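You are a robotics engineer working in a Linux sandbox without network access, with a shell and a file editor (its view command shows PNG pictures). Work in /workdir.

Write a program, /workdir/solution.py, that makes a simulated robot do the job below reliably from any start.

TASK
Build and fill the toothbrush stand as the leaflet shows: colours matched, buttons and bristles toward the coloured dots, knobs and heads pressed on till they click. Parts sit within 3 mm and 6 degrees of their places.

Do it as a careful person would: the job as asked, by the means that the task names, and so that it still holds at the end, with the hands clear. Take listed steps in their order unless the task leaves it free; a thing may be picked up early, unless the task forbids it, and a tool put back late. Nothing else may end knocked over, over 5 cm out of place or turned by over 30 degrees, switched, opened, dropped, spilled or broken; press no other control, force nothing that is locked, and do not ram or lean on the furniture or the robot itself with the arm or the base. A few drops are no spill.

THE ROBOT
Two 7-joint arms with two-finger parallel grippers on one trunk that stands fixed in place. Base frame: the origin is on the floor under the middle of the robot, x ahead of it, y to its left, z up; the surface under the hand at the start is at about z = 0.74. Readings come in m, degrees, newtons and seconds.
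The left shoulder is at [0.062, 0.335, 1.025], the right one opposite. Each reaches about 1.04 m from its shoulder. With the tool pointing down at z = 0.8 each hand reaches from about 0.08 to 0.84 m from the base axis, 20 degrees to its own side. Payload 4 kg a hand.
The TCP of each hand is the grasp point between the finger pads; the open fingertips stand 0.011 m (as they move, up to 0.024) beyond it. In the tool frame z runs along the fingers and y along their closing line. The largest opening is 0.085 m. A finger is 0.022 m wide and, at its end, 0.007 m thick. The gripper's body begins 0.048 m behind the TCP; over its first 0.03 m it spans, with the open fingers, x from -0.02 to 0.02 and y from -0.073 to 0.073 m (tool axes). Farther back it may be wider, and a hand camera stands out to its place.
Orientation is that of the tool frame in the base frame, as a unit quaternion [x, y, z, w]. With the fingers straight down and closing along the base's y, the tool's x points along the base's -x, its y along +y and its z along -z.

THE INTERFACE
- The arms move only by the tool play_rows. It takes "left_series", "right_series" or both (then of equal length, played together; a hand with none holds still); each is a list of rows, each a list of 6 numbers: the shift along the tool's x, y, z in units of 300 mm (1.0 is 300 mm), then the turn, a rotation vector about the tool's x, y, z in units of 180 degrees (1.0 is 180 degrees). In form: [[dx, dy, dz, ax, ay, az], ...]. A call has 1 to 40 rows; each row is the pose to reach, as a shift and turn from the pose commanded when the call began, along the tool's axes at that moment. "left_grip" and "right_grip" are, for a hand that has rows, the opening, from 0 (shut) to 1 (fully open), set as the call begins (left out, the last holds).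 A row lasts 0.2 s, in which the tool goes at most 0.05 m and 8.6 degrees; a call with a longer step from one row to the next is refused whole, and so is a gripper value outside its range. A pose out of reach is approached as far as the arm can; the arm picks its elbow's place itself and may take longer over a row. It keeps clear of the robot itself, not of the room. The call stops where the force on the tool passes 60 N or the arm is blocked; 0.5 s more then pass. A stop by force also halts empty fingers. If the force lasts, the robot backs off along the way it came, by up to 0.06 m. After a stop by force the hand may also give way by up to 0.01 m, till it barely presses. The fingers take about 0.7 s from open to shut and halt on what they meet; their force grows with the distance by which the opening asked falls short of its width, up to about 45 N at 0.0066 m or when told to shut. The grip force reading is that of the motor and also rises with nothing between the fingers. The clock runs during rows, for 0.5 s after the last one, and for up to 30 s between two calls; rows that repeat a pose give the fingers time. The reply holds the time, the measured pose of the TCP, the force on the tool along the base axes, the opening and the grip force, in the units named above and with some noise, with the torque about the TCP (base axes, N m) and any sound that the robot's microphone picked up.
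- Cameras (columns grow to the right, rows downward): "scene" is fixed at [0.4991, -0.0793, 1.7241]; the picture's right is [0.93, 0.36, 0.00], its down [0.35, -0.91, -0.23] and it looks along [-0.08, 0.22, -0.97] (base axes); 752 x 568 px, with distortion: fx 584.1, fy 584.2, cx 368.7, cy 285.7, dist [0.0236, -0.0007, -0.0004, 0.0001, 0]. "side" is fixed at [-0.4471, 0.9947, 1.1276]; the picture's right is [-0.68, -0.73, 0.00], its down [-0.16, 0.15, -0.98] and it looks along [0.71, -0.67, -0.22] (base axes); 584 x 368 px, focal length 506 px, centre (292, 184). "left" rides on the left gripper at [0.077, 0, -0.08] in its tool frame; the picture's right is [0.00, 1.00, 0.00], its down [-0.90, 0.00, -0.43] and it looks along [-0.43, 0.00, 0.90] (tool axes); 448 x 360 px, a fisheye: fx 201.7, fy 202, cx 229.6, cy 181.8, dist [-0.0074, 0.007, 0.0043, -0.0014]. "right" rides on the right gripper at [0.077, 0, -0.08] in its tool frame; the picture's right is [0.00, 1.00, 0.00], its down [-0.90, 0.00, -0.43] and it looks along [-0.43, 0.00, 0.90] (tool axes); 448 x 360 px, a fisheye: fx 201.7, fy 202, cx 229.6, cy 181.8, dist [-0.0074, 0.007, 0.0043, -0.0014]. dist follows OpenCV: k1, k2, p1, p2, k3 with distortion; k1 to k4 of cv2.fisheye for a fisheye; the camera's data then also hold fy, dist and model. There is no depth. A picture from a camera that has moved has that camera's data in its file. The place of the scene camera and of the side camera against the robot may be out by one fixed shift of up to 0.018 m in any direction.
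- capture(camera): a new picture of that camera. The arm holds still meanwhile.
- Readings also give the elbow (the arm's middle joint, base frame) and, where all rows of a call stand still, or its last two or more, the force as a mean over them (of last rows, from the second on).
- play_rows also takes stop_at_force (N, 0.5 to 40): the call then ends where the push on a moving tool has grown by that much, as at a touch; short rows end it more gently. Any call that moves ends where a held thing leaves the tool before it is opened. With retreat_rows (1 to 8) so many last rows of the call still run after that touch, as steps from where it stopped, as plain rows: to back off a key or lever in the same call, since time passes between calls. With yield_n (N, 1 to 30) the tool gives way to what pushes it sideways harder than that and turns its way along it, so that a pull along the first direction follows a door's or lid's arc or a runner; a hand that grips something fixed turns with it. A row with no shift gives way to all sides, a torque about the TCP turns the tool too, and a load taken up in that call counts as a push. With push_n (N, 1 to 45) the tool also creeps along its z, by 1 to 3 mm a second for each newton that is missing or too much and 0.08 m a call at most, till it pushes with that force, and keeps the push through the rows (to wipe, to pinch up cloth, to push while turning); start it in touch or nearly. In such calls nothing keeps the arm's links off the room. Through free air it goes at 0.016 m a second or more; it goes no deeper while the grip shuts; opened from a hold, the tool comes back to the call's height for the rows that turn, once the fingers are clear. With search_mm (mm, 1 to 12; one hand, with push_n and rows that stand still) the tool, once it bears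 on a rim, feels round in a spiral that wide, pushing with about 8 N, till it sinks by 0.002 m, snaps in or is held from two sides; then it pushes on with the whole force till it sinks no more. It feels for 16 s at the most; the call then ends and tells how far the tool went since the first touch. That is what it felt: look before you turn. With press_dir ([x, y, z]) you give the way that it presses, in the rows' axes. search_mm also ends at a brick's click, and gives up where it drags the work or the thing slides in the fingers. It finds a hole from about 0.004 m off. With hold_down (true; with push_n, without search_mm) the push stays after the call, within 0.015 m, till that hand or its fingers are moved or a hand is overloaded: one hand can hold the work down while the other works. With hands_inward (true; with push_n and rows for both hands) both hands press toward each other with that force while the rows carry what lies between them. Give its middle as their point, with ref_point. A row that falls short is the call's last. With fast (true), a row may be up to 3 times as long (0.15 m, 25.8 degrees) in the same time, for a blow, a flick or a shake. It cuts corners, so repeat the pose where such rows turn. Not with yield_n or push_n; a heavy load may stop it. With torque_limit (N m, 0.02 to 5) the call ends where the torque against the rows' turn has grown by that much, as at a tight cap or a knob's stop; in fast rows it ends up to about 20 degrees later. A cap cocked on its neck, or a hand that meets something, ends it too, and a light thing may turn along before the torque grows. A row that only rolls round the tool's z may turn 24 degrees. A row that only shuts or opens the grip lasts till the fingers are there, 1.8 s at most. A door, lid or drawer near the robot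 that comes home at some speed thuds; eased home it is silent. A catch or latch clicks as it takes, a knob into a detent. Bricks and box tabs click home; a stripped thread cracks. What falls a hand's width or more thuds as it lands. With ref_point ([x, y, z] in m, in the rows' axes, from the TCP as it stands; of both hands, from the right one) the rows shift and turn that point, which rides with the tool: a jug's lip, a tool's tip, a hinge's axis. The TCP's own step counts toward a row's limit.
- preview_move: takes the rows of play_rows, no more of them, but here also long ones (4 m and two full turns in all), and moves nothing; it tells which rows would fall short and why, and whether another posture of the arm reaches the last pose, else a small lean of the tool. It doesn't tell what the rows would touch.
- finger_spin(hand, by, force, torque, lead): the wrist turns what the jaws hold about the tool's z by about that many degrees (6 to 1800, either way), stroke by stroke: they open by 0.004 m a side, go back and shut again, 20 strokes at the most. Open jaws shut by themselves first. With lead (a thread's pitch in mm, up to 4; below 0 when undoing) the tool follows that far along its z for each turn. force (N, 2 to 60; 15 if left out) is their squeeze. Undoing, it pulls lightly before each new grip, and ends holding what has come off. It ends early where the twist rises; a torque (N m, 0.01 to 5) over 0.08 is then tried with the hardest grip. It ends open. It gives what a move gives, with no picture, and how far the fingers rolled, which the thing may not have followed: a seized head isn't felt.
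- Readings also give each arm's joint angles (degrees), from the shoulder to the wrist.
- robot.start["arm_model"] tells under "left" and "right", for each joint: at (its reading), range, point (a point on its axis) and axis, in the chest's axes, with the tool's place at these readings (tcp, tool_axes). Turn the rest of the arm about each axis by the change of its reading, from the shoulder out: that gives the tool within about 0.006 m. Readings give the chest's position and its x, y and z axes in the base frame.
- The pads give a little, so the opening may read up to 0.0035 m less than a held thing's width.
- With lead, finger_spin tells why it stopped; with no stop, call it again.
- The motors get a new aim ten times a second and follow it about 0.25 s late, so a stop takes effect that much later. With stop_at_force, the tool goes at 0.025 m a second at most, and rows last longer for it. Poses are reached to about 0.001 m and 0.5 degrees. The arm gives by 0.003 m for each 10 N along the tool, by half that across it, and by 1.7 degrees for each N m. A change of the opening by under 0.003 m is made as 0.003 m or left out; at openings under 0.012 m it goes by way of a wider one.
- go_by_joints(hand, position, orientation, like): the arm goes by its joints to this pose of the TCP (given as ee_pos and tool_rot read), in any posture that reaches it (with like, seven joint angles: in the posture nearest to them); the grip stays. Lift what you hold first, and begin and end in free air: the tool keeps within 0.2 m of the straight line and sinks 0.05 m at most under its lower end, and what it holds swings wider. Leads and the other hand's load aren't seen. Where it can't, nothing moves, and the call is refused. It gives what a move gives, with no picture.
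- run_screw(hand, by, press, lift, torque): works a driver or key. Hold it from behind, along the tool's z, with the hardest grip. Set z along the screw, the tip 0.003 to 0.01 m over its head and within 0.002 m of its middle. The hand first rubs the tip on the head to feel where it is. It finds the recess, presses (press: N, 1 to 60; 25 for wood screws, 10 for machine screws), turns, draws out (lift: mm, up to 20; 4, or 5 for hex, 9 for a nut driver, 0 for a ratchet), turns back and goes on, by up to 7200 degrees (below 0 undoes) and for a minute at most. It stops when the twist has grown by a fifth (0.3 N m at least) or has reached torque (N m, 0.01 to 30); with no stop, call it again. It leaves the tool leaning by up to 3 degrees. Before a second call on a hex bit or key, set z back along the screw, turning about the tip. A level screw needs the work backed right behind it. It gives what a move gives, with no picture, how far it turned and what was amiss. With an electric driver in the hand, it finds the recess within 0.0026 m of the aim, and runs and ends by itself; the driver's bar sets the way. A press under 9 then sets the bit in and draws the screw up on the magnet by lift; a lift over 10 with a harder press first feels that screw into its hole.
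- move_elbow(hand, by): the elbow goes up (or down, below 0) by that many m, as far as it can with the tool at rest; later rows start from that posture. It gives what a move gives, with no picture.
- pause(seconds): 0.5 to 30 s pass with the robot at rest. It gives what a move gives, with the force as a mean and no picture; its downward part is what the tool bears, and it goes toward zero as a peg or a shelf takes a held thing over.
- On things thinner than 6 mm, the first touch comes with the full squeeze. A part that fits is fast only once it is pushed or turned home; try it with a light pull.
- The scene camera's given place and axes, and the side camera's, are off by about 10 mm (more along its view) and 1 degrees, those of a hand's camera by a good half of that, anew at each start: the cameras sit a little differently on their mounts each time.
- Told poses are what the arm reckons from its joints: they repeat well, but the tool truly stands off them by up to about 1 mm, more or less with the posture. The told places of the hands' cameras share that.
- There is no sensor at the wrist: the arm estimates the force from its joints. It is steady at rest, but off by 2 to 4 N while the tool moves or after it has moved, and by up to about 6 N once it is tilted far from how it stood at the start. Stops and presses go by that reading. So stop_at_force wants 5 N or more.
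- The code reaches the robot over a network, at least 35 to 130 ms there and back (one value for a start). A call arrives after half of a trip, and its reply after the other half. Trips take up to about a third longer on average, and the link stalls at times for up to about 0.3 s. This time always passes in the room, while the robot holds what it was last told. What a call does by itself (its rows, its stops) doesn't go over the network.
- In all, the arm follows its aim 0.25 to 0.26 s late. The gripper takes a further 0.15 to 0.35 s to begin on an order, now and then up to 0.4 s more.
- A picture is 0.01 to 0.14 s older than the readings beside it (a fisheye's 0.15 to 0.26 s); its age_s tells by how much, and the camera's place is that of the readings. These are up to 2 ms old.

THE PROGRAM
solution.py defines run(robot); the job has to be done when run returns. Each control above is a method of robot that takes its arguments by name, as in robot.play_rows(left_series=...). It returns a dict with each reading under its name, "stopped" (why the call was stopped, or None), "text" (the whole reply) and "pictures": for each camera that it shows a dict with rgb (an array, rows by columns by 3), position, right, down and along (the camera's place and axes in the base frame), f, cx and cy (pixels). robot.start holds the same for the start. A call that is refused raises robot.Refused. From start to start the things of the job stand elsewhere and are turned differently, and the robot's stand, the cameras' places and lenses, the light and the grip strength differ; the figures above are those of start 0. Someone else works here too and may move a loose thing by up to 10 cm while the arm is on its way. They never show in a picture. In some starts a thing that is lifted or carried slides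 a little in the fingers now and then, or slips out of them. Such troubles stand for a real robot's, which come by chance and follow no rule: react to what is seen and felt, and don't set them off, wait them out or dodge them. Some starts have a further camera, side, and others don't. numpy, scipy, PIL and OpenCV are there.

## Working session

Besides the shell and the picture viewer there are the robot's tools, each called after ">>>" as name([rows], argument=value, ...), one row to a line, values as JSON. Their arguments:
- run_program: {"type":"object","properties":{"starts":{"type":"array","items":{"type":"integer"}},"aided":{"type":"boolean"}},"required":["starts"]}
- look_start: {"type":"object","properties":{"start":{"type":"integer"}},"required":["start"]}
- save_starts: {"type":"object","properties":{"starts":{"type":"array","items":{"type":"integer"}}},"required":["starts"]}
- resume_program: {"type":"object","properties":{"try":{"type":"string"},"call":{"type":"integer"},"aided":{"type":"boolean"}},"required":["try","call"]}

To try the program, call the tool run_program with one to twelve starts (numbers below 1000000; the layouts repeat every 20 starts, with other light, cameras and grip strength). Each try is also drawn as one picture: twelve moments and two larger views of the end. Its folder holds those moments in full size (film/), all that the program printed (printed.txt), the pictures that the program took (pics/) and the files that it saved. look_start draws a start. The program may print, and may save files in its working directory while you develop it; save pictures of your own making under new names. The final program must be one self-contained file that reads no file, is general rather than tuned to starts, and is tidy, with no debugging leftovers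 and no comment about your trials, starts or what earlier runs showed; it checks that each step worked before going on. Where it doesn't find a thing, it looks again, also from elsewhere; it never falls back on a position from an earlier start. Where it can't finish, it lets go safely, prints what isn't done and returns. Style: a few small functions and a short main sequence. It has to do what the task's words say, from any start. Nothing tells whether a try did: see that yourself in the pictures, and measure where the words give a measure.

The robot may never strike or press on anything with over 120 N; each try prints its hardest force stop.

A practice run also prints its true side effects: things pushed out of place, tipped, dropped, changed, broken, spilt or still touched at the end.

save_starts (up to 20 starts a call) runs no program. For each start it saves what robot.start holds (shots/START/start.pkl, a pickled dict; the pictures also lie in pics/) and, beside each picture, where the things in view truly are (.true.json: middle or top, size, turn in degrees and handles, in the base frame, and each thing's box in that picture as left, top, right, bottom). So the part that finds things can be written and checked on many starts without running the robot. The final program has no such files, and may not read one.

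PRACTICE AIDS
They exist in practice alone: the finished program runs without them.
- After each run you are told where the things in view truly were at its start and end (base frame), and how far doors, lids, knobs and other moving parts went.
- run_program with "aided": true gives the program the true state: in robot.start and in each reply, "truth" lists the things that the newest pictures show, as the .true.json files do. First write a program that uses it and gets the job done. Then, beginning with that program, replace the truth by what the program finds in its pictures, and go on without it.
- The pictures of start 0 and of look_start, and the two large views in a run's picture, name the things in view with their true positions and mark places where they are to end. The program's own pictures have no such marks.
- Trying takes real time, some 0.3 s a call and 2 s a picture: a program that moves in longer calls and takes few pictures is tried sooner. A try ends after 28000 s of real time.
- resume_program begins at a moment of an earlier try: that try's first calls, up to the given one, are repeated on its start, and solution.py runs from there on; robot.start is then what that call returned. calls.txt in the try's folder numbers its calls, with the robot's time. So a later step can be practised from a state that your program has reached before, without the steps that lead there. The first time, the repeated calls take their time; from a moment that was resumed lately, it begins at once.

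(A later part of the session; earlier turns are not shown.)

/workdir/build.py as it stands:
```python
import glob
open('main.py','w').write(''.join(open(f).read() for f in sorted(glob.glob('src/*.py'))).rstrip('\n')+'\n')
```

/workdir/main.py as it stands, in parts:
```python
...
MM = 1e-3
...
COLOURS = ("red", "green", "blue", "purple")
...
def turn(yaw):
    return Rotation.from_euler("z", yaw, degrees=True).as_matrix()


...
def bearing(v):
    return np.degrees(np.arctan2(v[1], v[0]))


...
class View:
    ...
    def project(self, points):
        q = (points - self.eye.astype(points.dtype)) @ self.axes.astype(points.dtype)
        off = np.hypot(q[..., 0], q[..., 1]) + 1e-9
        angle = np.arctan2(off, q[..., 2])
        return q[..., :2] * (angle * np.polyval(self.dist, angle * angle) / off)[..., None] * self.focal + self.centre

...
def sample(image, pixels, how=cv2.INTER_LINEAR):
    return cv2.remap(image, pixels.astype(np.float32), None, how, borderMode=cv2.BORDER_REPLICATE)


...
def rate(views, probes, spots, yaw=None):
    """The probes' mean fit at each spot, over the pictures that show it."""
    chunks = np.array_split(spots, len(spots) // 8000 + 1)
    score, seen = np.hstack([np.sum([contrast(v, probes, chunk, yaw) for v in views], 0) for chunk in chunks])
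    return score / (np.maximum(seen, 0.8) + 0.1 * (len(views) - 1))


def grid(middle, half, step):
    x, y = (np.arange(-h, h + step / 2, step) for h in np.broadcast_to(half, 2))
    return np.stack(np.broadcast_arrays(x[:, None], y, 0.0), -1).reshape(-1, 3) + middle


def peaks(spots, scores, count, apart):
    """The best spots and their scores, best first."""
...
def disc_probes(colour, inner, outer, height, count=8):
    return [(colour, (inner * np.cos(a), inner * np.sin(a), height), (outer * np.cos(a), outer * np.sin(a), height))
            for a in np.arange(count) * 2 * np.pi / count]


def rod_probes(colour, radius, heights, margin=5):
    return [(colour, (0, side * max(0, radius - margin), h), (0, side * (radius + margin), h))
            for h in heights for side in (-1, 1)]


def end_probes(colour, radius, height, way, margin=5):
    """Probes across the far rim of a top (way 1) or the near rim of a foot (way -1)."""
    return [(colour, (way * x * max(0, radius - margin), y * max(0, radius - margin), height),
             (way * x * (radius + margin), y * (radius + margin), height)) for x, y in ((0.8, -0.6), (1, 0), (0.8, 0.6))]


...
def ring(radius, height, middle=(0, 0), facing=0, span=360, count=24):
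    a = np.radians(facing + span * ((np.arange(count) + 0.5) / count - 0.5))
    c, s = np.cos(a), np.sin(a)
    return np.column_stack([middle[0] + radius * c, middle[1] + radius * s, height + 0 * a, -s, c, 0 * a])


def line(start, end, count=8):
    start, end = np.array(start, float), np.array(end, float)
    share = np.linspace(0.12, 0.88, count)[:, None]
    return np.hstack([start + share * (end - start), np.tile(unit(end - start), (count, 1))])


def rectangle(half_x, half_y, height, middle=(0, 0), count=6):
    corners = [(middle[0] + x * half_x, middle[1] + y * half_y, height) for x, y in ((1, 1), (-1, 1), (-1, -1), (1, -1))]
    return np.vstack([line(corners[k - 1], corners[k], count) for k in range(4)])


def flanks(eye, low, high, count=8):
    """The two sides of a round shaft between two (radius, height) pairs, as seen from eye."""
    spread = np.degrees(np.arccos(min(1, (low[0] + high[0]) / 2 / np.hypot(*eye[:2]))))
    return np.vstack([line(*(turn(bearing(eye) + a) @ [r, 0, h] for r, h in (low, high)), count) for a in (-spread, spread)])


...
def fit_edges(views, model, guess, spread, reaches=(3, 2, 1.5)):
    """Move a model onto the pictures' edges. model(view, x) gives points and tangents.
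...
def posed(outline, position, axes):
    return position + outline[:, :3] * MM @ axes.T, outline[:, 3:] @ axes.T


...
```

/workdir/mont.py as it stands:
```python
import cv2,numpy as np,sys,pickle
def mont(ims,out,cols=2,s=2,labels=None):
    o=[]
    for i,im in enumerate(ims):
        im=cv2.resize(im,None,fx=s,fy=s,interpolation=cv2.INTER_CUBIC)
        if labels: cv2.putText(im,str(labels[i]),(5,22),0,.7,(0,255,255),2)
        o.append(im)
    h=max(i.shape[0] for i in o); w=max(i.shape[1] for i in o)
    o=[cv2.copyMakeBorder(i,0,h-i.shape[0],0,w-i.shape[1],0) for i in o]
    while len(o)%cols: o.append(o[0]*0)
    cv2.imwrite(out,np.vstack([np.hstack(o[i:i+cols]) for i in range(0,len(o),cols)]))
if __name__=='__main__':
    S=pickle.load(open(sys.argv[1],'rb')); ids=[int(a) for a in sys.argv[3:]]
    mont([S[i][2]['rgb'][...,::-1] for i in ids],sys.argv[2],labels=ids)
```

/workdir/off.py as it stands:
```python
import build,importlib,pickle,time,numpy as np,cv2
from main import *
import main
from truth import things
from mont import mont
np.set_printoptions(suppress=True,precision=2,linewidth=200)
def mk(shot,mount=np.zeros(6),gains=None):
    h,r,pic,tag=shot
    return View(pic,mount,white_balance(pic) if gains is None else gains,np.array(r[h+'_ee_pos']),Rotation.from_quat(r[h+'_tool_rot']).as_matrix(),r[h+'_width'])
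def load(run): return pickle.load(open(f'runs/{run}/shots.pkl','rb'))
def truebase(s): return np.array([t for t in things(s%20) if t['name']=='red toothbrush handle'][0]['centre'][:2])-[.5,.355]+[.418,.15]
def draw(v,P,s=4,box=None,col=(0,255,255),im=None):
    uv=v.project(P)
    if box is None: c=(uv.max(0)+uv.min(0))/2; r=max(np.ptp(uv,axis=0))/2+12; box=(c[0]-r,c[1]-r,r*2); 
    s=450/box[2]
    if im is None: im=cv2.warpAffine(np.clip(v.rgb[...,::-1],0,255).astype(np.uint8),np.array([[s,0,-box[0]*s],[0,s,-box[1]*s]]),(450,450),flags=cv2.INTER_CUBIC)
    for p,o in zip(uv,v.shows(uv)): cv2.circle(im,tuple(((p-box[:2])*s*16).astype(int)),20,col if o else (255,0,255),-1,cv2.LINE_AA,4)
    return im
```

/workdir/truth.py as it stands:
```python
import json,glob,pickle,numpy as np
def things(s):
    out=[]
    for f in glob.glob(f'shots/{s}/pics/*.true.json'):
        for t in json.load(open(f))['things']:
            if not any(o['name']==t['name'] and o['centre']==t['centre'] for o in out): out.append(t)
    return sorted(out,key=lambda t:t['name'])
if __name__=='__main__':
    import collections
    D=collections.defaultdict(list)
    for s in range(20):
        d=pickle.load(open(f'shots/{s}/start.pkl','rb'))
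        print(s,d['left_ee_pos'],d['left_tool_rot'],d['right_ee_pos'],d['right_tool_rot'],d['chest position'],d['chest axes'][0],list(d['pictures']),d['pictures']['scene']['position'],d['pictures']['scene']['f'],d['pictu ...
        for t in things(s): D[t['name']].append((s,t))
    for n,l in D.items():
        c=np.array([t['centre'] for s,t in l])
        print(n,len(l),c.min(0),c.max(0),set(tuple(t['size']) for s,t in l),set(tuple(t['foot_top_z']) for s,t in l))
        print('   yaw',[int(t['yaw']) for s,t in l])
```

View /workdir/v/a.png

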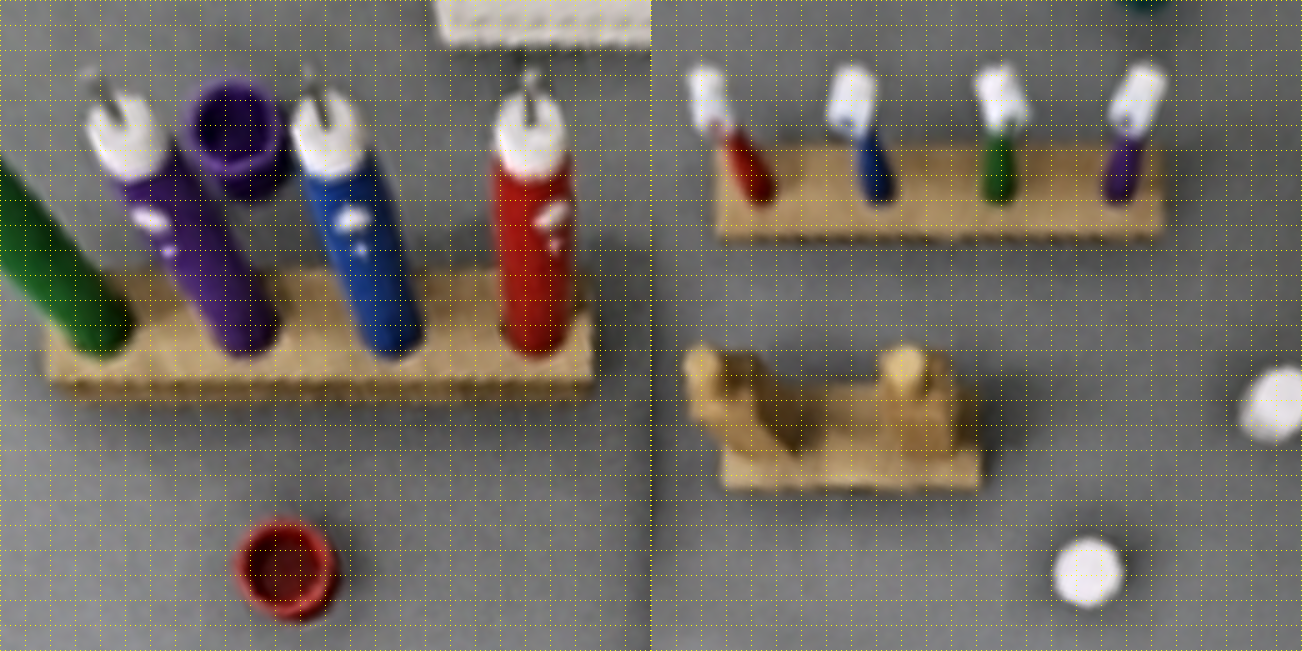

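```bash
cd /workdir; cat > t11.py <<'E'
from off import *
import sys
C=pickle.load(open('calib.pkl','rb'))
def P(kind,c):
    if kind=='cup': return rod_probes(c,19,(3,19))+end_probes(c,19,22,1)+end_probes(c,19,0,-1)
    if kind=='handle': return rod_probes(c,12.5,(45,65,85,105))+rod_probes('white',9,(137,),4)
    if kind=='head': return rod_probes(c,5,(5,14,24),5)+rod_probes('white',8,(68,),6)
    if kind=='knob': return disc_probes('white',8,19,18)
    if kind=='beaker': return disc_probes('white',26,32,72,10)+disc_probes('white',26,20,72,10)
    if kind=='timer': return disc_probes('yellow',10,21,80)+end_probes('yellow',15,2,-1)
    if kind=='tube': return rod_probes('teal',14,(4,))+end_probes('teal',14,1,-1)+rod_probes('red',14,(16,))+rod_probes('teal',14,(28,))+[('white',(0,0,h),(0,s*27,h)) for h in (70,95) for s in (-1,1)]
    if kind=='post': return rod_probes('wood',11,(62,78),6)+rod_probes('wood',6,(100,),6)+end_probes('wood',6,102,1,6)
items=[(k,c) for k in ('handle','head','cup') for c in COLOURS]+[(k,None) for k in ('knob','beaker','timer','tube','post')]
REST={'handle':4,'head':9,'post':4}
for s in range(10):
    S=load(f'014_start{s}')
    V=[mk(S[i],C[s,S[i][0]][0],C[s,S[i][0]][2]) for i in (2,3,4,11,12,13)]
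    b=truebase(s); T=things(s); out=[]; t=time.time()
    for k,c in items:
        G=grid([b[0]+.02,b[1]+.02,.74+REST.get(k,0)*MM],(.28,.54),.005)
        sc=rate(V,P(k,c),G); n=2 if k in('knob','post') else 1
        pk=peaks(G,sc,n+1,.03)
        nm={'tube':'toothpaste'}.get(k,k); tr=[np.array(x['centre'][:2]) for x in T if x['name'].endswith(nm) and (c is None or x['name'].startswith(c))]
        e=[min(np.linalg.norm(p[:2]-x) for x in tr)*1e3 if tr else -1 for p,_ in pk[:n]]
        out.append('%s%s %s/%.2f%s'%((c or '')[:1],k[:4],','.join('%.2f'%x[1] for x in pk[:n]),pk[n][1],' ERR%.0f'%max(e) if max(e)>6 else ''))
    print(s,'%.0fs'%(time.time()-t),' | '.join(out))
E
python t11.py
```

```text
0 3s rhand 0.81/0.38 | ghand 0.58/0.53 ERR8 | bhand 0.60/0.30 | phand 0.63/0.35 | rhead 0.80/0.48 | ghead 0.89/0.50 | bhead 0.90/0.39 | phead 0.87/0.43 | rcup 0.73/0.30 | gcup 0.78/0.26 | bcup 0.85/0.21 | pcup 0.85/0.22 | knob 0.87,0.86/0.84 | beak 0.70/0.26 | time 0.43/0.17 ERR7 | tube 0.45/0.25 | post 0.75,0.56/0.44 ERR129
1 3s rhand 0.79/0.36 | ghand 0.76/0.35 ERR7 | bhand 0.81/0.42 | phand 0.81/0.40 | rhead 0.88/0.53 | ghead 0.90/0.52 | bhead 0.91/0.40 | phead 0.87/0.40 | rcup 0.80/0.35 | gcup 0.83/0.26 | bcup 0.81/0.29 | pcup 0.64/0.31 | knob 0.90,0.88/0.80 ERR369 | beak 0.60/0.27 | time 0.56/0.10 | tube 0.66/0.25 | post 0.81,0.49/0.44
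2 3s rhand 0.79/0.41 | ghand 0.67/0.43 ERR7 | bhand 0.73/0.35 | phand 0.69/0.33 | rhead 0.82/0.47 | ghead 0.81/0.48 | bhead 0.88/0.41 | phead 0.79/0.36 | rcup 0.64/0.32 | gcup 0.87/0.21 | bcup 0.81/0.20 | pcup 0.83/0.21 | knob 0.92,0.85/0.79 | beak 0.55/0.28 | time 0.57/0.07 | tube 0.58/0.28 | post 0.83,0.47/0.46 ERR327
3 3s rhand 0.79/0.28 | ghand 0.62/0.48 | bhand 0.73/0.42 | phand 0.68/0.36 | rhead 0.86/0.51 | ghead 0.88/0.45 | bhead 0.91/0.41 | phead 0.86/0.39 | rcup 0.85/0.35 | gcup 0.87/0.23 | bcup 0.71/0.23 | pcup 0.71/0.23 | knob 0.90,0.89/0.87 | beak 0.73/0.26 | time 0.45/0.12 | tube 0.73/0.26 | post 0.83,0.52/0.50 ERR228
4 3s rhand 0.85/0.50 | ghand 0.67/0.42 ERR8 | bhand 0.75/0.34 | phand 0.76/0.41 | rhead 0.89/0.54 | ghead 0.82/0.52 | bhead 0.86/0.49 | phead 0.84/0.48 | rcup 0.67/0.34 | gcup 0.90/0.20 | bcup 0.66/0.24 | pcup 0.86/0.23 | knob 0.91,0.86/0.83 | beak 0.40/0.24 | time 0.57/0.12 | tube 0.51/0.23 | post 0.79,0.45/0.44 ERR138
5 3s rhand 0.82/0.32 | ghand 0.75/0.40 | bhand 0.81/0.34 | phand 0.81/0.36 | rhead 0.89/0.48 | ghead 0.81/0.45 | bhead 0.83/0.47 | phead 0.79/0.35 | rcup 0.85/0.35 | gcup 0.69/0.24 | bcup 0.85/0.30 | pcup 0.29/0.23 ERR104 | knob 0.87,0.86/0.84 | beak 0.55/0.25 | time 0.52/0.21 | tube 0.71/0.24 | post 0.81,0.50/0.44 ERR226
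6 3s rhand 0.83/0.30 | ghand 0.70/0.40 ERR8 | bhand 0.79/0.42 | phand 0.76/0.31 | rhead 0.83/0.54 | ghead 0.83/0.51 | bhead 0.88/0.55 | phead 0.78/0.37 | rcup 0.81/0.34 | gcup 0.77/0.20 | bcup 0.65/0.26 | pcup 0.79/0.23 | knob 0.90,0.88/0.87 | beak 0.68/0.27 | time 0.50/0.12 | tube 0.49/0.25 | post 0.83,0.52/0.50 ERR328
7 3s rhand 0.80/0.41 | ghand 0.74/0.50 ERR8 | bhand 0.79/0.45 ERR8 | phand 0.75/0.53 | rhead 0.90/0.50 | ghead 0.91/0.43 | bhead 0.91/0.50 | phead 0.89/0.41 | rcup 0.84/0.34 | gcup 0.79/0.33 | bcup 0.71/0.28 | pcup 0.88/0.30 | knob 0.92,0.90/0.88 | beak 0.46/0.26 | time 0.59/0.12 | tube 0.34/0.29 | post 0.74,0.56/0.56 ERR387
8 3s rhand 0.84/0.40 | ghand 0.69/0.36 ERR7 | bhand 0.77/0.36 | phand 0.78/0.34 | rhead 0.87/0.53 | ghead 0.88/0.53 | bhead 0.86/0.53 | phead 0.84/0.40 | rcup 0.75/0.33 | gcup 0.87/0.20 | bcup 0.84/0.26 | pcup 0.83/0.23 | knob 0.87,0.85/0.85 ERR242 | beak 0.50/0.24 | time 0.50/0.13 | tube 0.52/0.25 ERR7 | post 0.85,0.48/0.44 ERR429
9 3s rhand 0.74/0.41 | ghand 0.70/0.37 ERR7 | bhand 0.77/0.34 | phand 0.79/0.38 | rhead 0.86/0.51 | ghead 0.88/0.48 | bhead 0.89/0.46 | phead 0.81/0.45 | rcup 0.83/0.32 | gcup 0.79/0.28 | bcup 0.80/0.29 | pcup 0.66/0.27 | knob 0.92,0.90/0.88 | beak 0.31/0.30 ERR545 | time 0.56/0.10 | tube 0.76/0.24 | post 0.85,0.46/0.46 ERR457
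```

```bash
cd /workdir; cat > t12.py <<'E'
from off import *
for r in ('007','008','012'):
    S=load(r+'_start0'); print(r,' '.join(f'{i}:{x[0][0]}:{x[3]}' for i,x in enumerate(S)))
ims=[];lab=[]
for r,i in (('007',3),('007',27),('008',3),('008',10),('008',24),('012',1),('012',23),('012',29)):
    S=load(r+'_start0'); ims.append(S[i][2]['rgb'][60:330,115:345,::-1]); lab.append(f'{r}:{i}')
mont(ims,'v/a.png',cols=4,s=2,labels=lab)
E
python t12.py
```

```text
007 0:l:over cup 1:l:at cup 2:l:held cup 3:l:cup over pocket 4:l:cup in 5:l:cup done 6:l:over cup 7:l:at cup 8:l:held cup 9:l:cup over pocket 10:l:cup in 11:l:cup done 12:l:over cup 13:l:at cup 14:l:held cup 15:l:cup over pocket 16:l:cup in 17:l:cup done 18:l:over cup 19:l:at cup 20:l:held cup 21:l:cup over pocket 22:l:cup in 23:l:cup done 24:l:over post 25:l:at post 26:l:held post 27:l:post over socket 28:l:post in 29:l:post done 30:r:over post 31:r:at post 32:r:held post 33:r:post over socket 34:r:post in 35:r:post done
008 0:l:over rail 1:l:at rail 2:l:held rail 3:l:rail over pegs 4:l:rail touch 5:l:rail in 6:l:rail done 7:r:over knob 8:r:at knob 9:r:held knob 10:r:knob over peg 11:r:knob touch 12:r:knob in 13:r:knob done 14:l:over knob 15:l:at knob 16:l:held knob 17:l:knob over peg 18:l:knob touch 19:l:knob in 20:l:knob done 21:l:over handle 22:l:at handle 23:l:held handle 24:l:handle over hole 25:l:handle in 26:l:handle done 27:l:over handle 28:l:at handle 29:l:held handle 30:l:handle over hole 31:l:handle in 32:l:handle done 33:l:over handle 34:l:at handle 35:l:held handle 36:l:handle over hole 37:l:handle in 38:l:handle done 39:l:over handle 40:l:at handle 41:l:held handle 42:l:handle over hole 43:l:handle in 44:l:handle done
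012 0:r:held head 1:r:head over shaft 2:r:head in 3:r:head done 4:r:held head 5:r:head over shaft 6:r:head in 7:r:head done 8:r:held head 9:r:head over shaft 10:r:head in 11:r:head done 12:r:held head 13:r:head over shaft 14:r:head in 15:r:head done 16:l:over 17:l:held 18:l:over pocket 19:l:in 20:l:done 21:r:over 22:r:held 23:r:over pocket 24:r:in 25:r:done 26:r:tube back 27:l:over 28:l:held 29:l:over pocket 30:l:in 31:l:done
```

View /workdir/v/a.png

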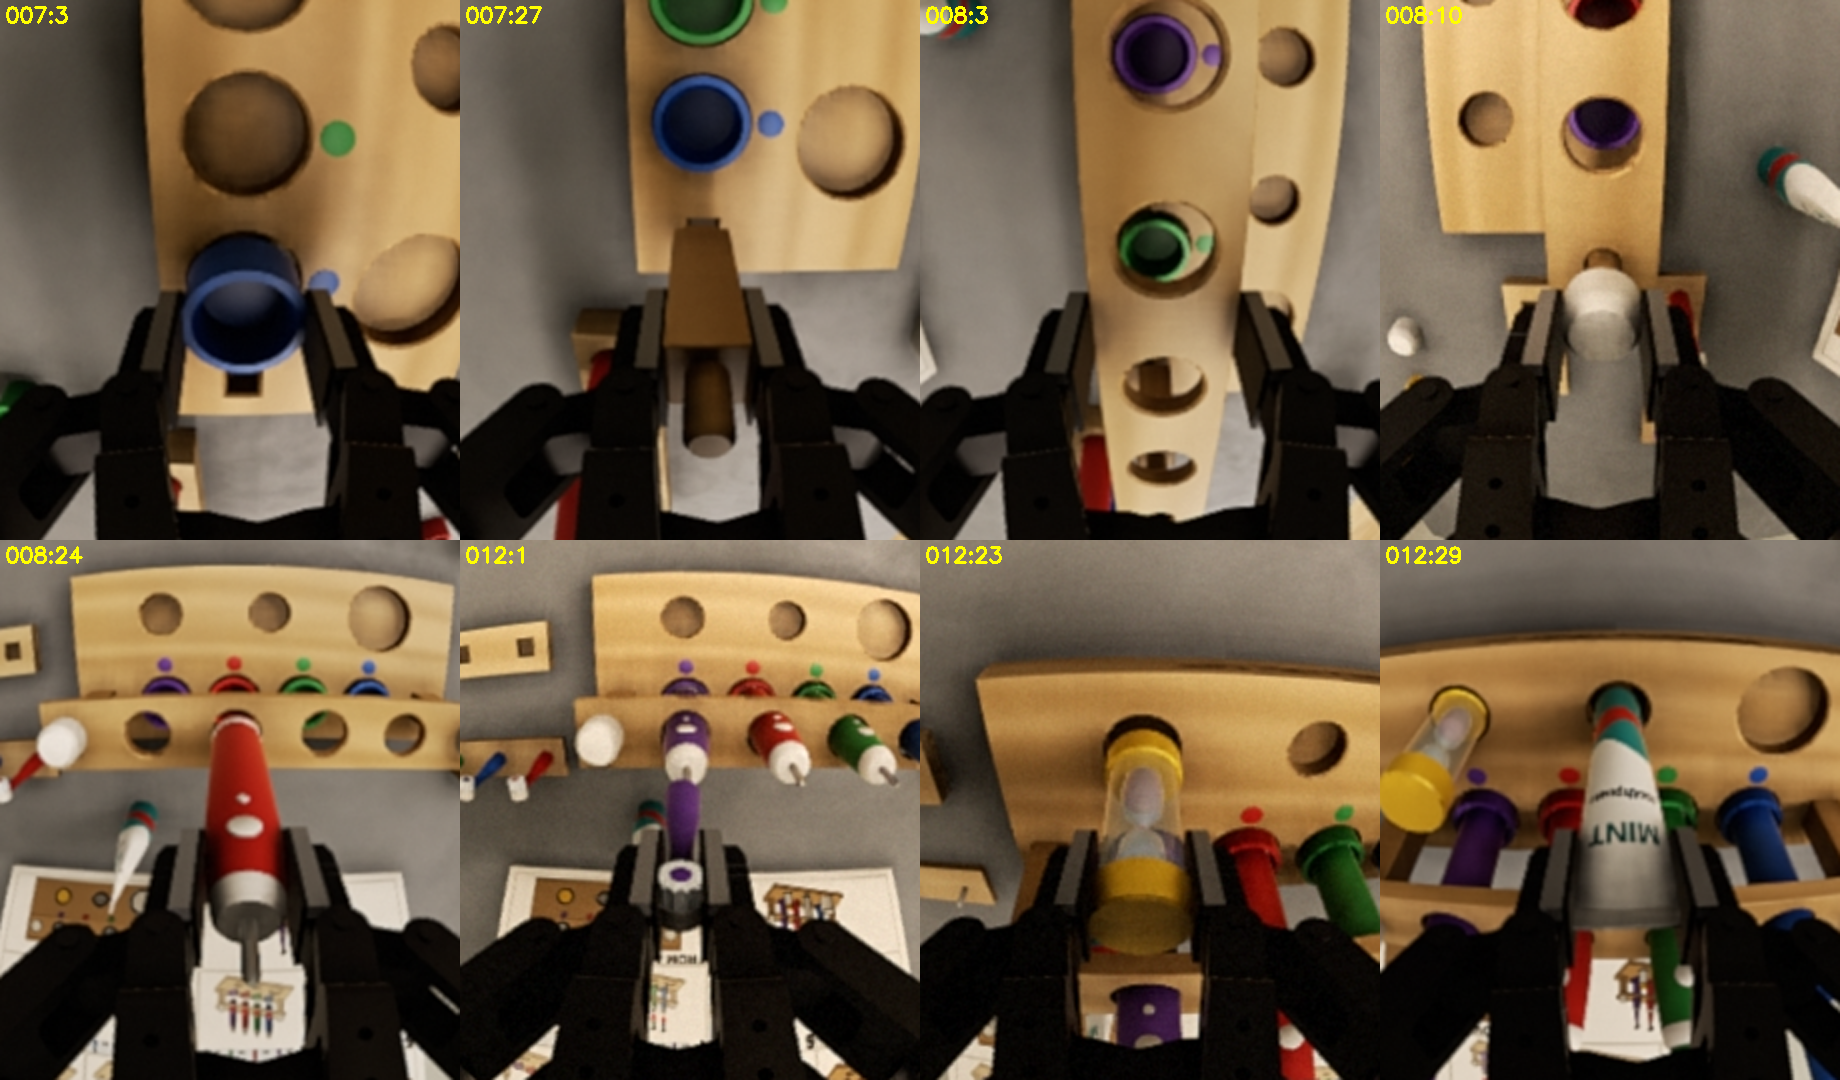

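```bash
cd /workdir; cat > t13.py <<'E'
from off import *
C=pickle.load(open('calib.pkl','rb'))
def turned(eye,*profile):
    return np.vstack([flanks(eye,lo,hi,max(3,int((hi[1]-lo[1])/8))) for lo,hi in zip(profile,profile[1:])])
def near(eye,r,h,n=8): return ring(r,h,facing=bearing(eye),span=140,count=n)
def far(eye,r,h,n=8): return ring(r,h,facing=bearing(eye)+180,span=140,count=n)
def badge(x,h,ry,rz,n=10):
    o=ring(1,0,count=n); return np.column_stack([x+0*o[:,0],ry*o[:,0],h+rz*o[:,1],0*o[:,0],ry*o[:,3],rz*o[:,4]])
def outline(kind,eye):
    if kind=='cup': return np.vstack([ring(19,22),ring(15,22),near(eye,19,0)])
    if kind=='knob': return np.vstack([near(eye,13,0),ring(10,21),turned(eye,(13,0),(13,16))])
    if kind=='beaker': return np.vstack([ring(27.5,72),ring(24.5,72),near(eye,25.5,0)])
    if kind=='timer': return np.vstack([ring(15,80),near(eye,15,0),near(eye,15,70),near(eye,15,10)])
    if kind=='tube': return np.vstack([near(eye,14,0),near(eye,14,16),turned(eye,(14,0),(14,30)),line((0,-20,110),(0,20,110))])
    if kind=='post': return np.vstack([rectangle(11,11,81,count=4),ring(6,104,count=12),rectangle(11,11,10,count=4),rectangle(7,7,0,count=3)])
    if kind=='handle': return np.vstack([turned(eye,(13,35),(13,100),(11.5,129)),near(eye,11.5,129),ring(10,140),ring(2,159,count=8),badge(14,111,5,5),near(eye,13,0)])
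    if kind=='head': return np.vstack([turned(eye,(6.5,0),(4,30),(3,55)),near(eye,6.5,0),badge(13,65.5,6,6),badge(-3,65.5,6.5,6.5)])
T={t['name']:t for t in things(0)}
def pos(n,z=.74): return np.r_[T[n]['centre'][:2],z]
L={r:load(r+'_start0') for r in ('007','008','010','012')}
def V(r,i): x=L[r][i]; return mk(x,C[0,x[0]][0],C[0,x[0]][2])
if __name__=='__main__':
  ims=[]
  def show(r,i,kind,p=None,yaw=0,h=None):
    v=V(r,i)
    if p is None: p=v.tcp-[0,0,h]
    A=turn(yaw); o=outline(kind,(v.eye-p)@A/MM); ims.append(draw(v,posed(o,p,A)[0]))
  show('007',1,'cup',h=.0365); show('007',25,'post',h=.076); show('008',8,'knob',h=.031); show('008',22,'handle',h=.131,yaw=210)
  show('012',0,'head',h=.066,yaw=180); show('012',22,'timer',h=.07); show('012',27,'tube',pos('mint toothpaste'),yaw=-20+270);show('012',16,'beaker',pos('rinsing beaker'))
  mont(ims,'v/a.png',cols=4,s=1)
E
python t13.py
```

```text
(no output)
```

View /workdir/v/a.png

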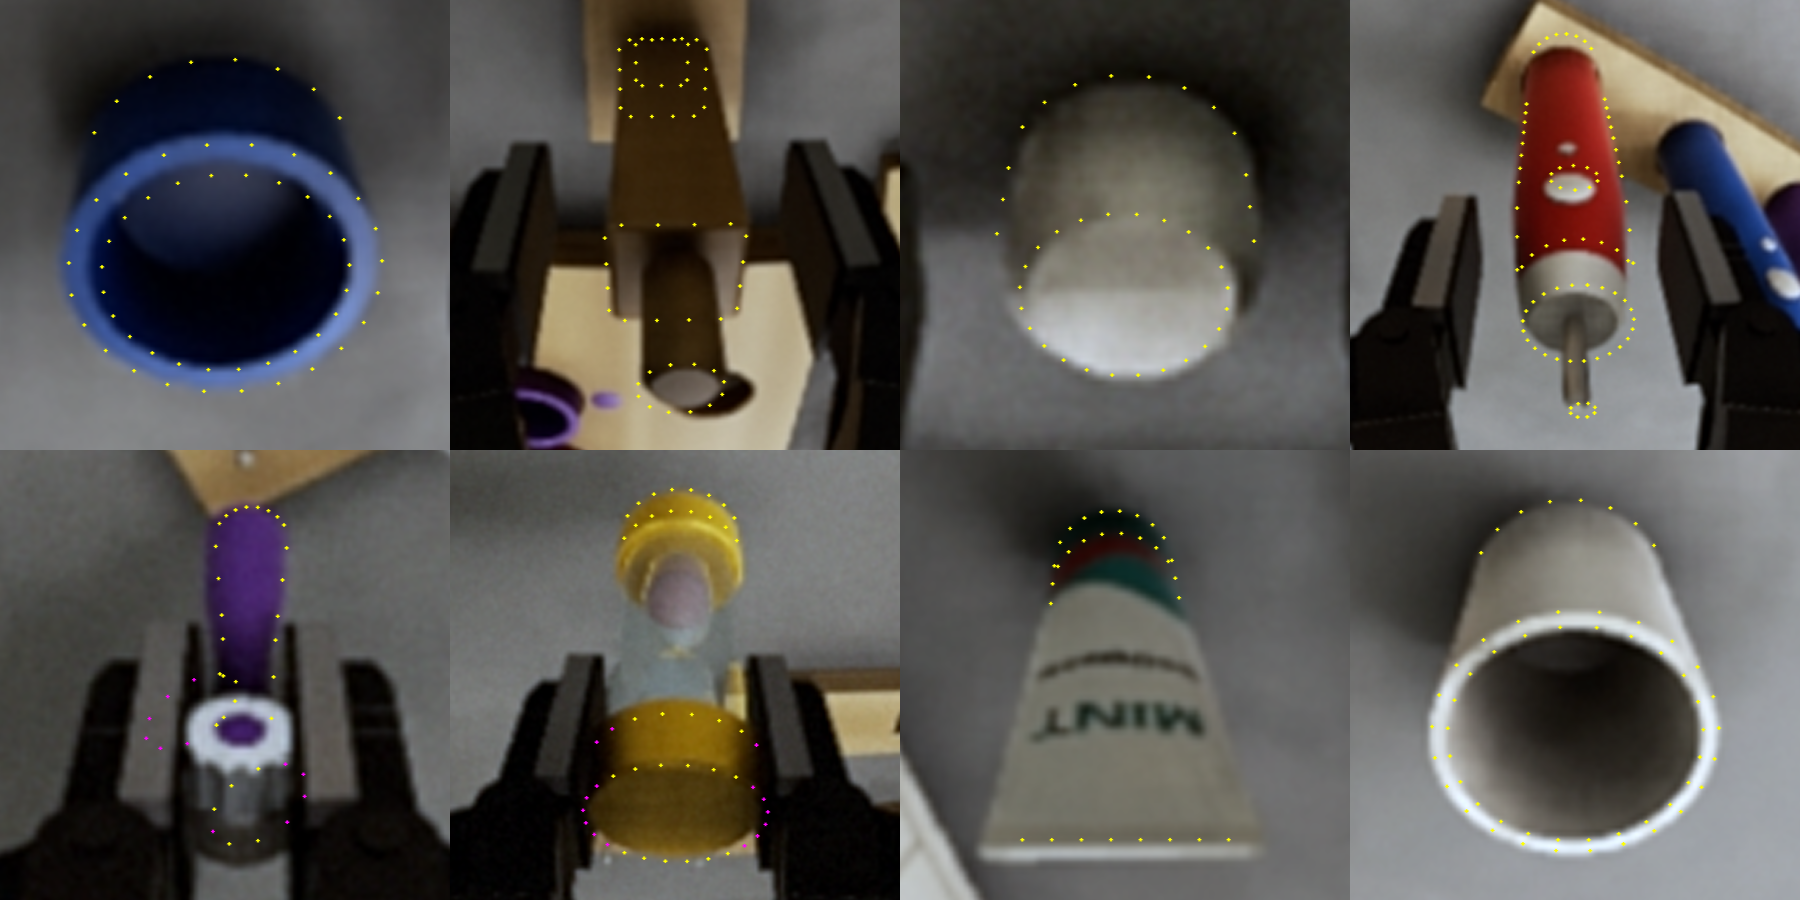

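```bash
cd /workdir; cat > t14.py <<'E'
from t13 import *
print(' '.join(f'{i}:{x[0][0]}:{x[3]}' for i,x in enumerate(L['010'])))
ims=[]
def fit(views,f,d0,p0,yaw=0,sd=1,sy=.01,show=True):
    def model(v,x):
        p=np.r_[x[:2],p0[2]];A=turn(x[2]); return posed(f((v.eye-p)@A/MM,*x[3:]),p,A)
    g=np.r_[p0[:2],yaw,d0]
    x,sup=fit_edges(views,model,g,np.r_[.003,.003,sy,np.full(len(d0),1e-2)],(3,2))
    x,sup=fit_edges(views,model,x,np.r_[.003,.003,sy,np.full(len(d0),sd)],(3,2,1.5,1.5))
    print('  d',(x[:2]-p0[:2])*1e3,'yaw %.1f'%x[2],x[3:],'sup %.2f'%sup)
    if show:
        for v in views[:2]: ims.append(draw(v,model(v,x)[0]))
def hy(v): return bearing(-v.tool[:,0])
print('cup')
for k in range(4):
    vs=[V('007',6*k),V('007',6*k+1)]
    fit(vs,lambda e,a,b,h,c:np.vstack([ring(a,h),ring(b,h),near(e,c,0)]),[19,16,22,18.5],np.r_[vs[1].tcp[:2],.74],show=k==1)
print('knob')
for k in (7,14):
    vs=[V('008',k),V('008',k+1)]
    fit(vs,lambda e,a,h,b,h2:np.vstack([far(e,a,h,10),near(e,b,0),turned(e,(b,0),(b,h2))]),[10,21,13,15],np.r_[vs[1].tcp[:2],.74],show=k==7)
print('post')
for k in (24,30):
    vs=[V('007',k),V('007',k+1)]
    fit(vs,lambda e,a,h,r,h2:np.vstack([rectangle(a,a,h,count=4),ring(r,h2,count=12)]),[10.5,81,5,104],np.r_[vs[1].tcp[:2],.744],sy=3,show=k==24)
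print('handle')
for k in (21,27,33,39):
    vs=[V('008',k),V('008',k+1)]
    fit(vs,lambda e,r1,r2,r3,h3,r4,h4,r5,h5,bx,bh,by,bz:np.vstack([turned(e,(r1,35),(r1,75),(r2,105),(r3,h3)),near(e,r3,h3),ring(r4,h4),turned(e,(r5,h4+5),(r5,h5)),far(e,r5,h5,3),badge(bx,bh,by,bz)]),[13,12.5,11,131,8.5,140,2,158,13,114,5,5],np.r_[vs[1].tcp[:2],.744],yaw=hy(vs[1])+180 if k==21 else {27:192,33:172,39:155}[k],sy=5,show=k==21)
    print('    hand yaw',hy(vs[1]))
mont(ims,'v/a.png',cols=4,s=1)
E
python t14.py
```

```text
0:r:over head 1:r:at head 2:r:held head 3:r:head high 4:r:head over shaft 5:r:head touch 6:r:searched 7:r:head in 8:r:head done 9:r:over head 10:r:at head 11:r:held head 12:r:head high 13:r:head over shaft 14:r:head touch 15:r:searched 16:r:head in 17:r:head done 18:r:over head 19:r:at head 20:r:held head 21:r:head high 22:r:head over shaft 23:r:head touch 24:r:searched 25:r:head in 26:r:head done 27:r:over head 28:r:at head 29:r:held head 30:r:head high 31:r:head over shaft 32:r:head touch 33:r:searched 34:r:head in 35:r:head done
cup
  d [ 0.7  -1.61] yaw 0.0 [18.92 15.6  22.8  18.15] sup 0.98
  d [-1.25 -1.27] yaw -0.0 [19.02 15.69 22.57 18.45] sup 0.94
  d [ 0.09 -2.32] yaw 0.0 [18.86 15.52 23.39 18.02] sup 0.96
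  d [ 1.02 -1.3 ] yaw 0.0 [18.96 15.61 22.63 18.42] sup 0.89
knob
  d [-1.31 -0.67] yaw -0.0 [11.12 18.74 13.21 15.  ] sup 0.88
  d [ 0.39 -1.08] yaw -0.0 [11.54 18.74 13.2  15.  ] sup 0.74
post
  d [-0.57 -0.93] yaw -0.4 [ 10.51  81.94   4.66 104.34] sup 0.79
  d [-0.69 -0.97] yaw 1.0 [ 10.45  82.18   4.47 104.27] sup 0.82
handle
  d [ 0.31 -0.87] yaw 210.0 [ 12.19  12.74  10.65 132.22   7.97 140.46   2.24 157.42  12.89 114.03   5.23   5.51] sup 0.83
    hand yaw 29.65631656719251
  d [-0.67  0.41] yaw 194.6 [ 12.49  12.67  10.69 131.79   8.04 140.06   2.16 157.19  13.07 114.06   4.9    5.63] sup 0.83
    hand yaw 41.94342112216399
  d [ 0.87 -0.8 ] yaw 174.7 [ 12.38  12.93  10.57 132.17   7.98 140.38   2.28 157.38  12.89 114.23   4.79   5.69] sup 0.82
    hand yaw 37.341201603769235
  d [-0.45 -0.97] yaw 150.5 [ 12.55  12.74  10.55 131.82   8.   140.23   2.19 156.72  11.3  113.45   5.02   0.11] sup 0.84
    hand yaw 34.80368169652594
```

View /workdir/v/a.png

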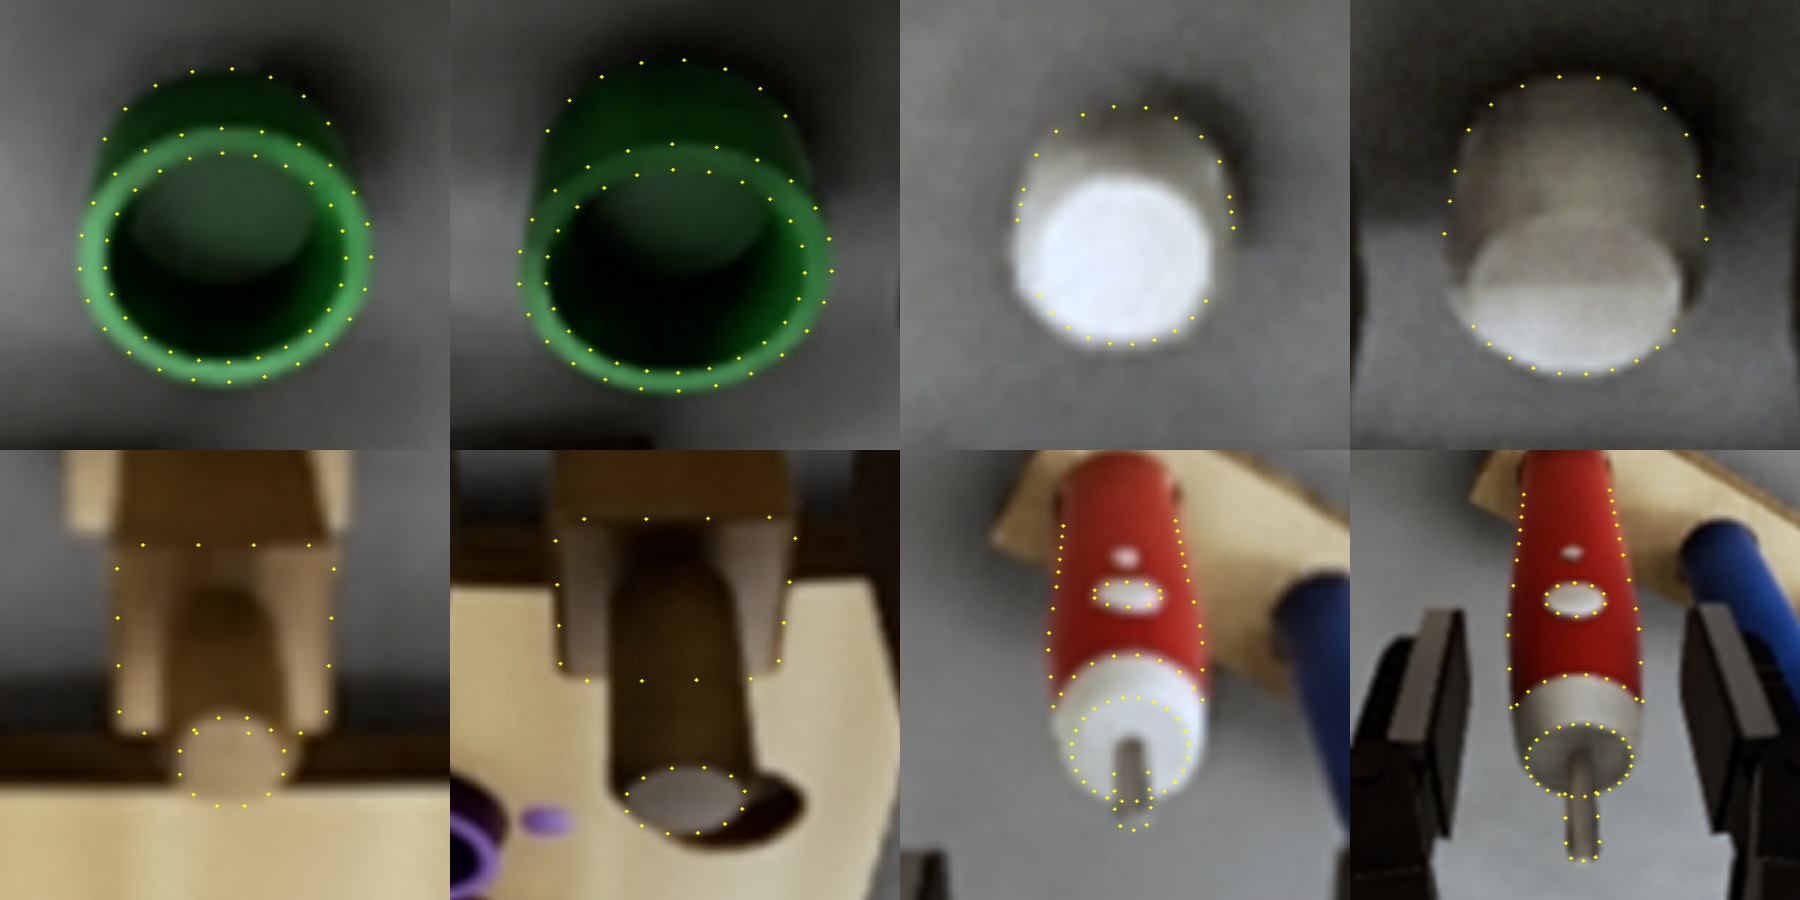

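```bash
cd /workdir; cat > t15.py <<'E'
exec(open('t14.py').read().split("print('cup')")[0].replace("print(' '.join","(' '.join"))
print('head')
for k in (0,9,18,27):
    vs=[V('010',k),V('010',k+1)]
    fit(vs,lambda e,r0,r1,r2,tx,h,tr,bx,br,cr:np.vstack([turned(e,(r0,2),(r1,20),(r2,45)),near(e,r0,0),badge(tx,h,tr,tr,12),badge(tx,h,cr,cr,8),badge(bx,h,br,br,12)[1:5],line((0,6.2,h),(tx,6.2,h),3),line((0,-6.2,h),(tx,-6.2,h),3)]),[6.5,5.5,3,12,65.5,6,-3,6.5,2.5],np.r_[vs[1].tcp[:2],.749],yaw=hy(vs[1])+180,sy=5,sd=2,show=k in (0,9))
    print('    hand yaw',hy(vs[1]))
print('timer')
fit([V('012',21)],lambda e,a,h1,h2:np.vstack([ring(a,80),near(e,a,0),near(e,a,h1),near(e,a,h2)]),[15,68,12],pos('sand timer'))
print('beaker')
fit([V('012',16)],lambda e,a,b,c:np.vstack([ring(a,72),ring(b,72),near(e,c,0),turned(e,(c,0),(a,60))]),[27.5,25,25],pos('rinsing beaker'))
print('tube')
fit([V('012',26),V('012',27)],lambda e,a,h,w,H,r,h2:np.vstack([near(e,a,0),near(e,r,h2),turned(e,(a,0),(a,h2)),line((0,-w,H),(0,w,H)),line((0,w,H),(0,h,60)),line((0,-w,H),(0,-h,60))]),[14,17,20,111,14,16],pos('mint toothpaste'),yaw=250,sy=5)
mont(ims,'v/a.png',cols=4,s=1)
E
python t15.py
```

```text
head
  d [-0.78 -0.5 ] yaw 149.5 [ 6.99  6.12  3.5  10.83 65.67  5.15 -4.34  6.82  3.86] sup 0.73
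    hand yaw -27.655616659399552
  d [-2.97 -2.08] yaw 176.2 [ 6.91  5.72  3.4  11.4  67.64  4.85 -2.56  5.55  3.81] sup 0.78
    hand yaw 3.7893021180939
  d [-1.34  0.65] yaw 192.3 [ 6.73  5.42  3.38  7.62 60.71  5.79 -7.47  6.71  2.11] sup 0.73
    hand yaw 20.14839132820501
  d [ 2.68 -1.22] yaw 162.1 [ 6.83  6.19  3.24 10.83 63.71  6.91 -3.75  5.98  2.37] sup 0.70
    hand yaw -14.90119784416055
timer
  d [-0.7  -1.28] yaw 0.0 [14.81 67.9  12.52] sup 0.94
beaker
  d [ 0.54 -0.09] yaw 0.0 [27.59 24.33 24.88] sup 0.98
tube
  d [-0.09 -1.39] yaw 250.7 [ 13.27  17.07  21.   113.26  12.35  16.  ] sup 0.73
```

View /workdir/v/a.png

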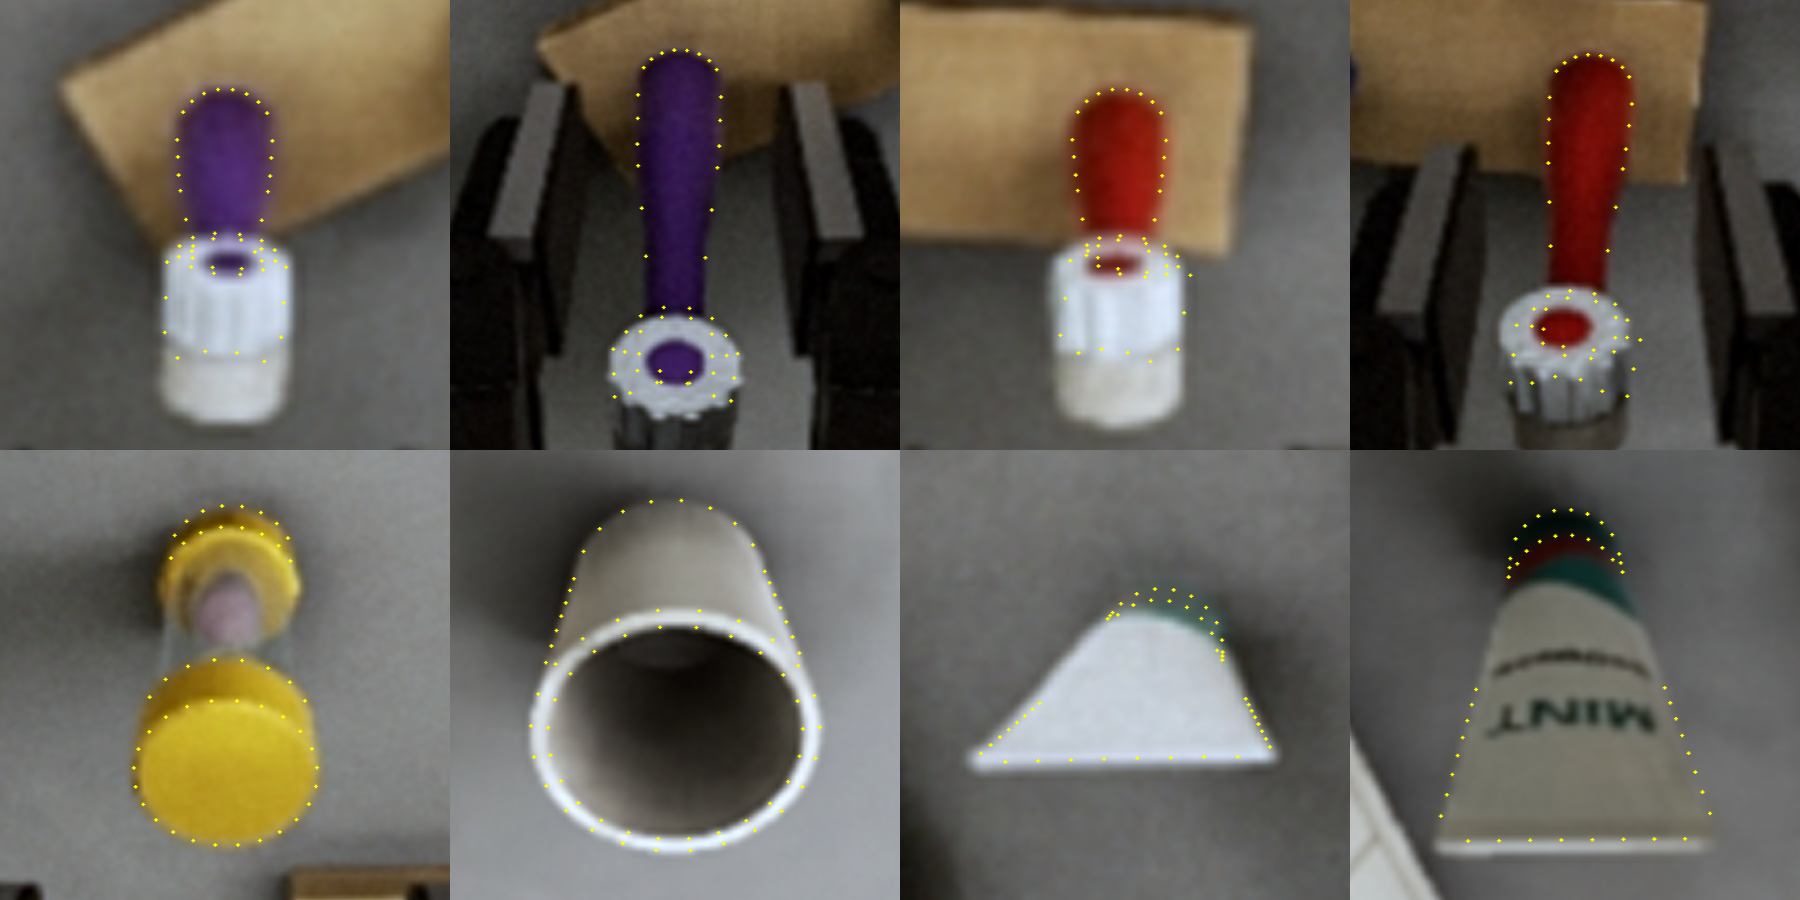

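```bash
cd /workdir; cat > t16.py <<'E'
exec(open('t14.py').read().split("print('cup')")[0].replace("print(' '.join","(' '.join"))
print('head')
for k in (0,9,18,27):
    vs=[V('010',k),V('010',k+1)]
    def model(v,x):
        p=np.r_[x[:2],.749]; e=(v.eye-p)/MM; return posed(np.vstack([turned(e,(6.8,2),(5.9,20),(3.4,45)),near(e,6.8,0)]),p,np.eye(3))
    x,s=fit_edges(vs,model,vs[1].tcp[:2],[.003,.003]); print(x-vs[1].tcp[:2],s)
    p=np.r_[x,.749]; A=turn(hy(vs[1])+180)
    for v in vs:
        P=np.stack(np.broadcast_arrays(np.arange(20,-20,-.1)[None,:],0,np.arange(80,40,-.1)[:,None]),-1)*MM@A.T+p
        # top plane h=72
        P=np.stack(np.broadcast_arrays(np.arange(30,-15,-.1)[:,None],np.arange(-15,15,.1)[None,:],71.5),-1)*MM@A.T+p
        im=np.clip(sample(v.rgb,v.project(P),cv2.INTER_CUBIC),0,255).astype(np.uint8)[...,::-1].copy()
        im[::50,::4]=(0,255,255); im[::4,::50]=(0,255,255); im[300]=(0,0,255); im[:,150]=(0,0,255)
        if k<27: ims.append(im)
mont(ims,'v/a.png',cols=6,s=1)
E
python t16.py
```

```text
head
[-0. -0.] 0.9241654750461598
[-0. -0.] 0.9730958902628508
[-0.  0.] 0.8904453201627479
[ 0. -0.] 0.975
```

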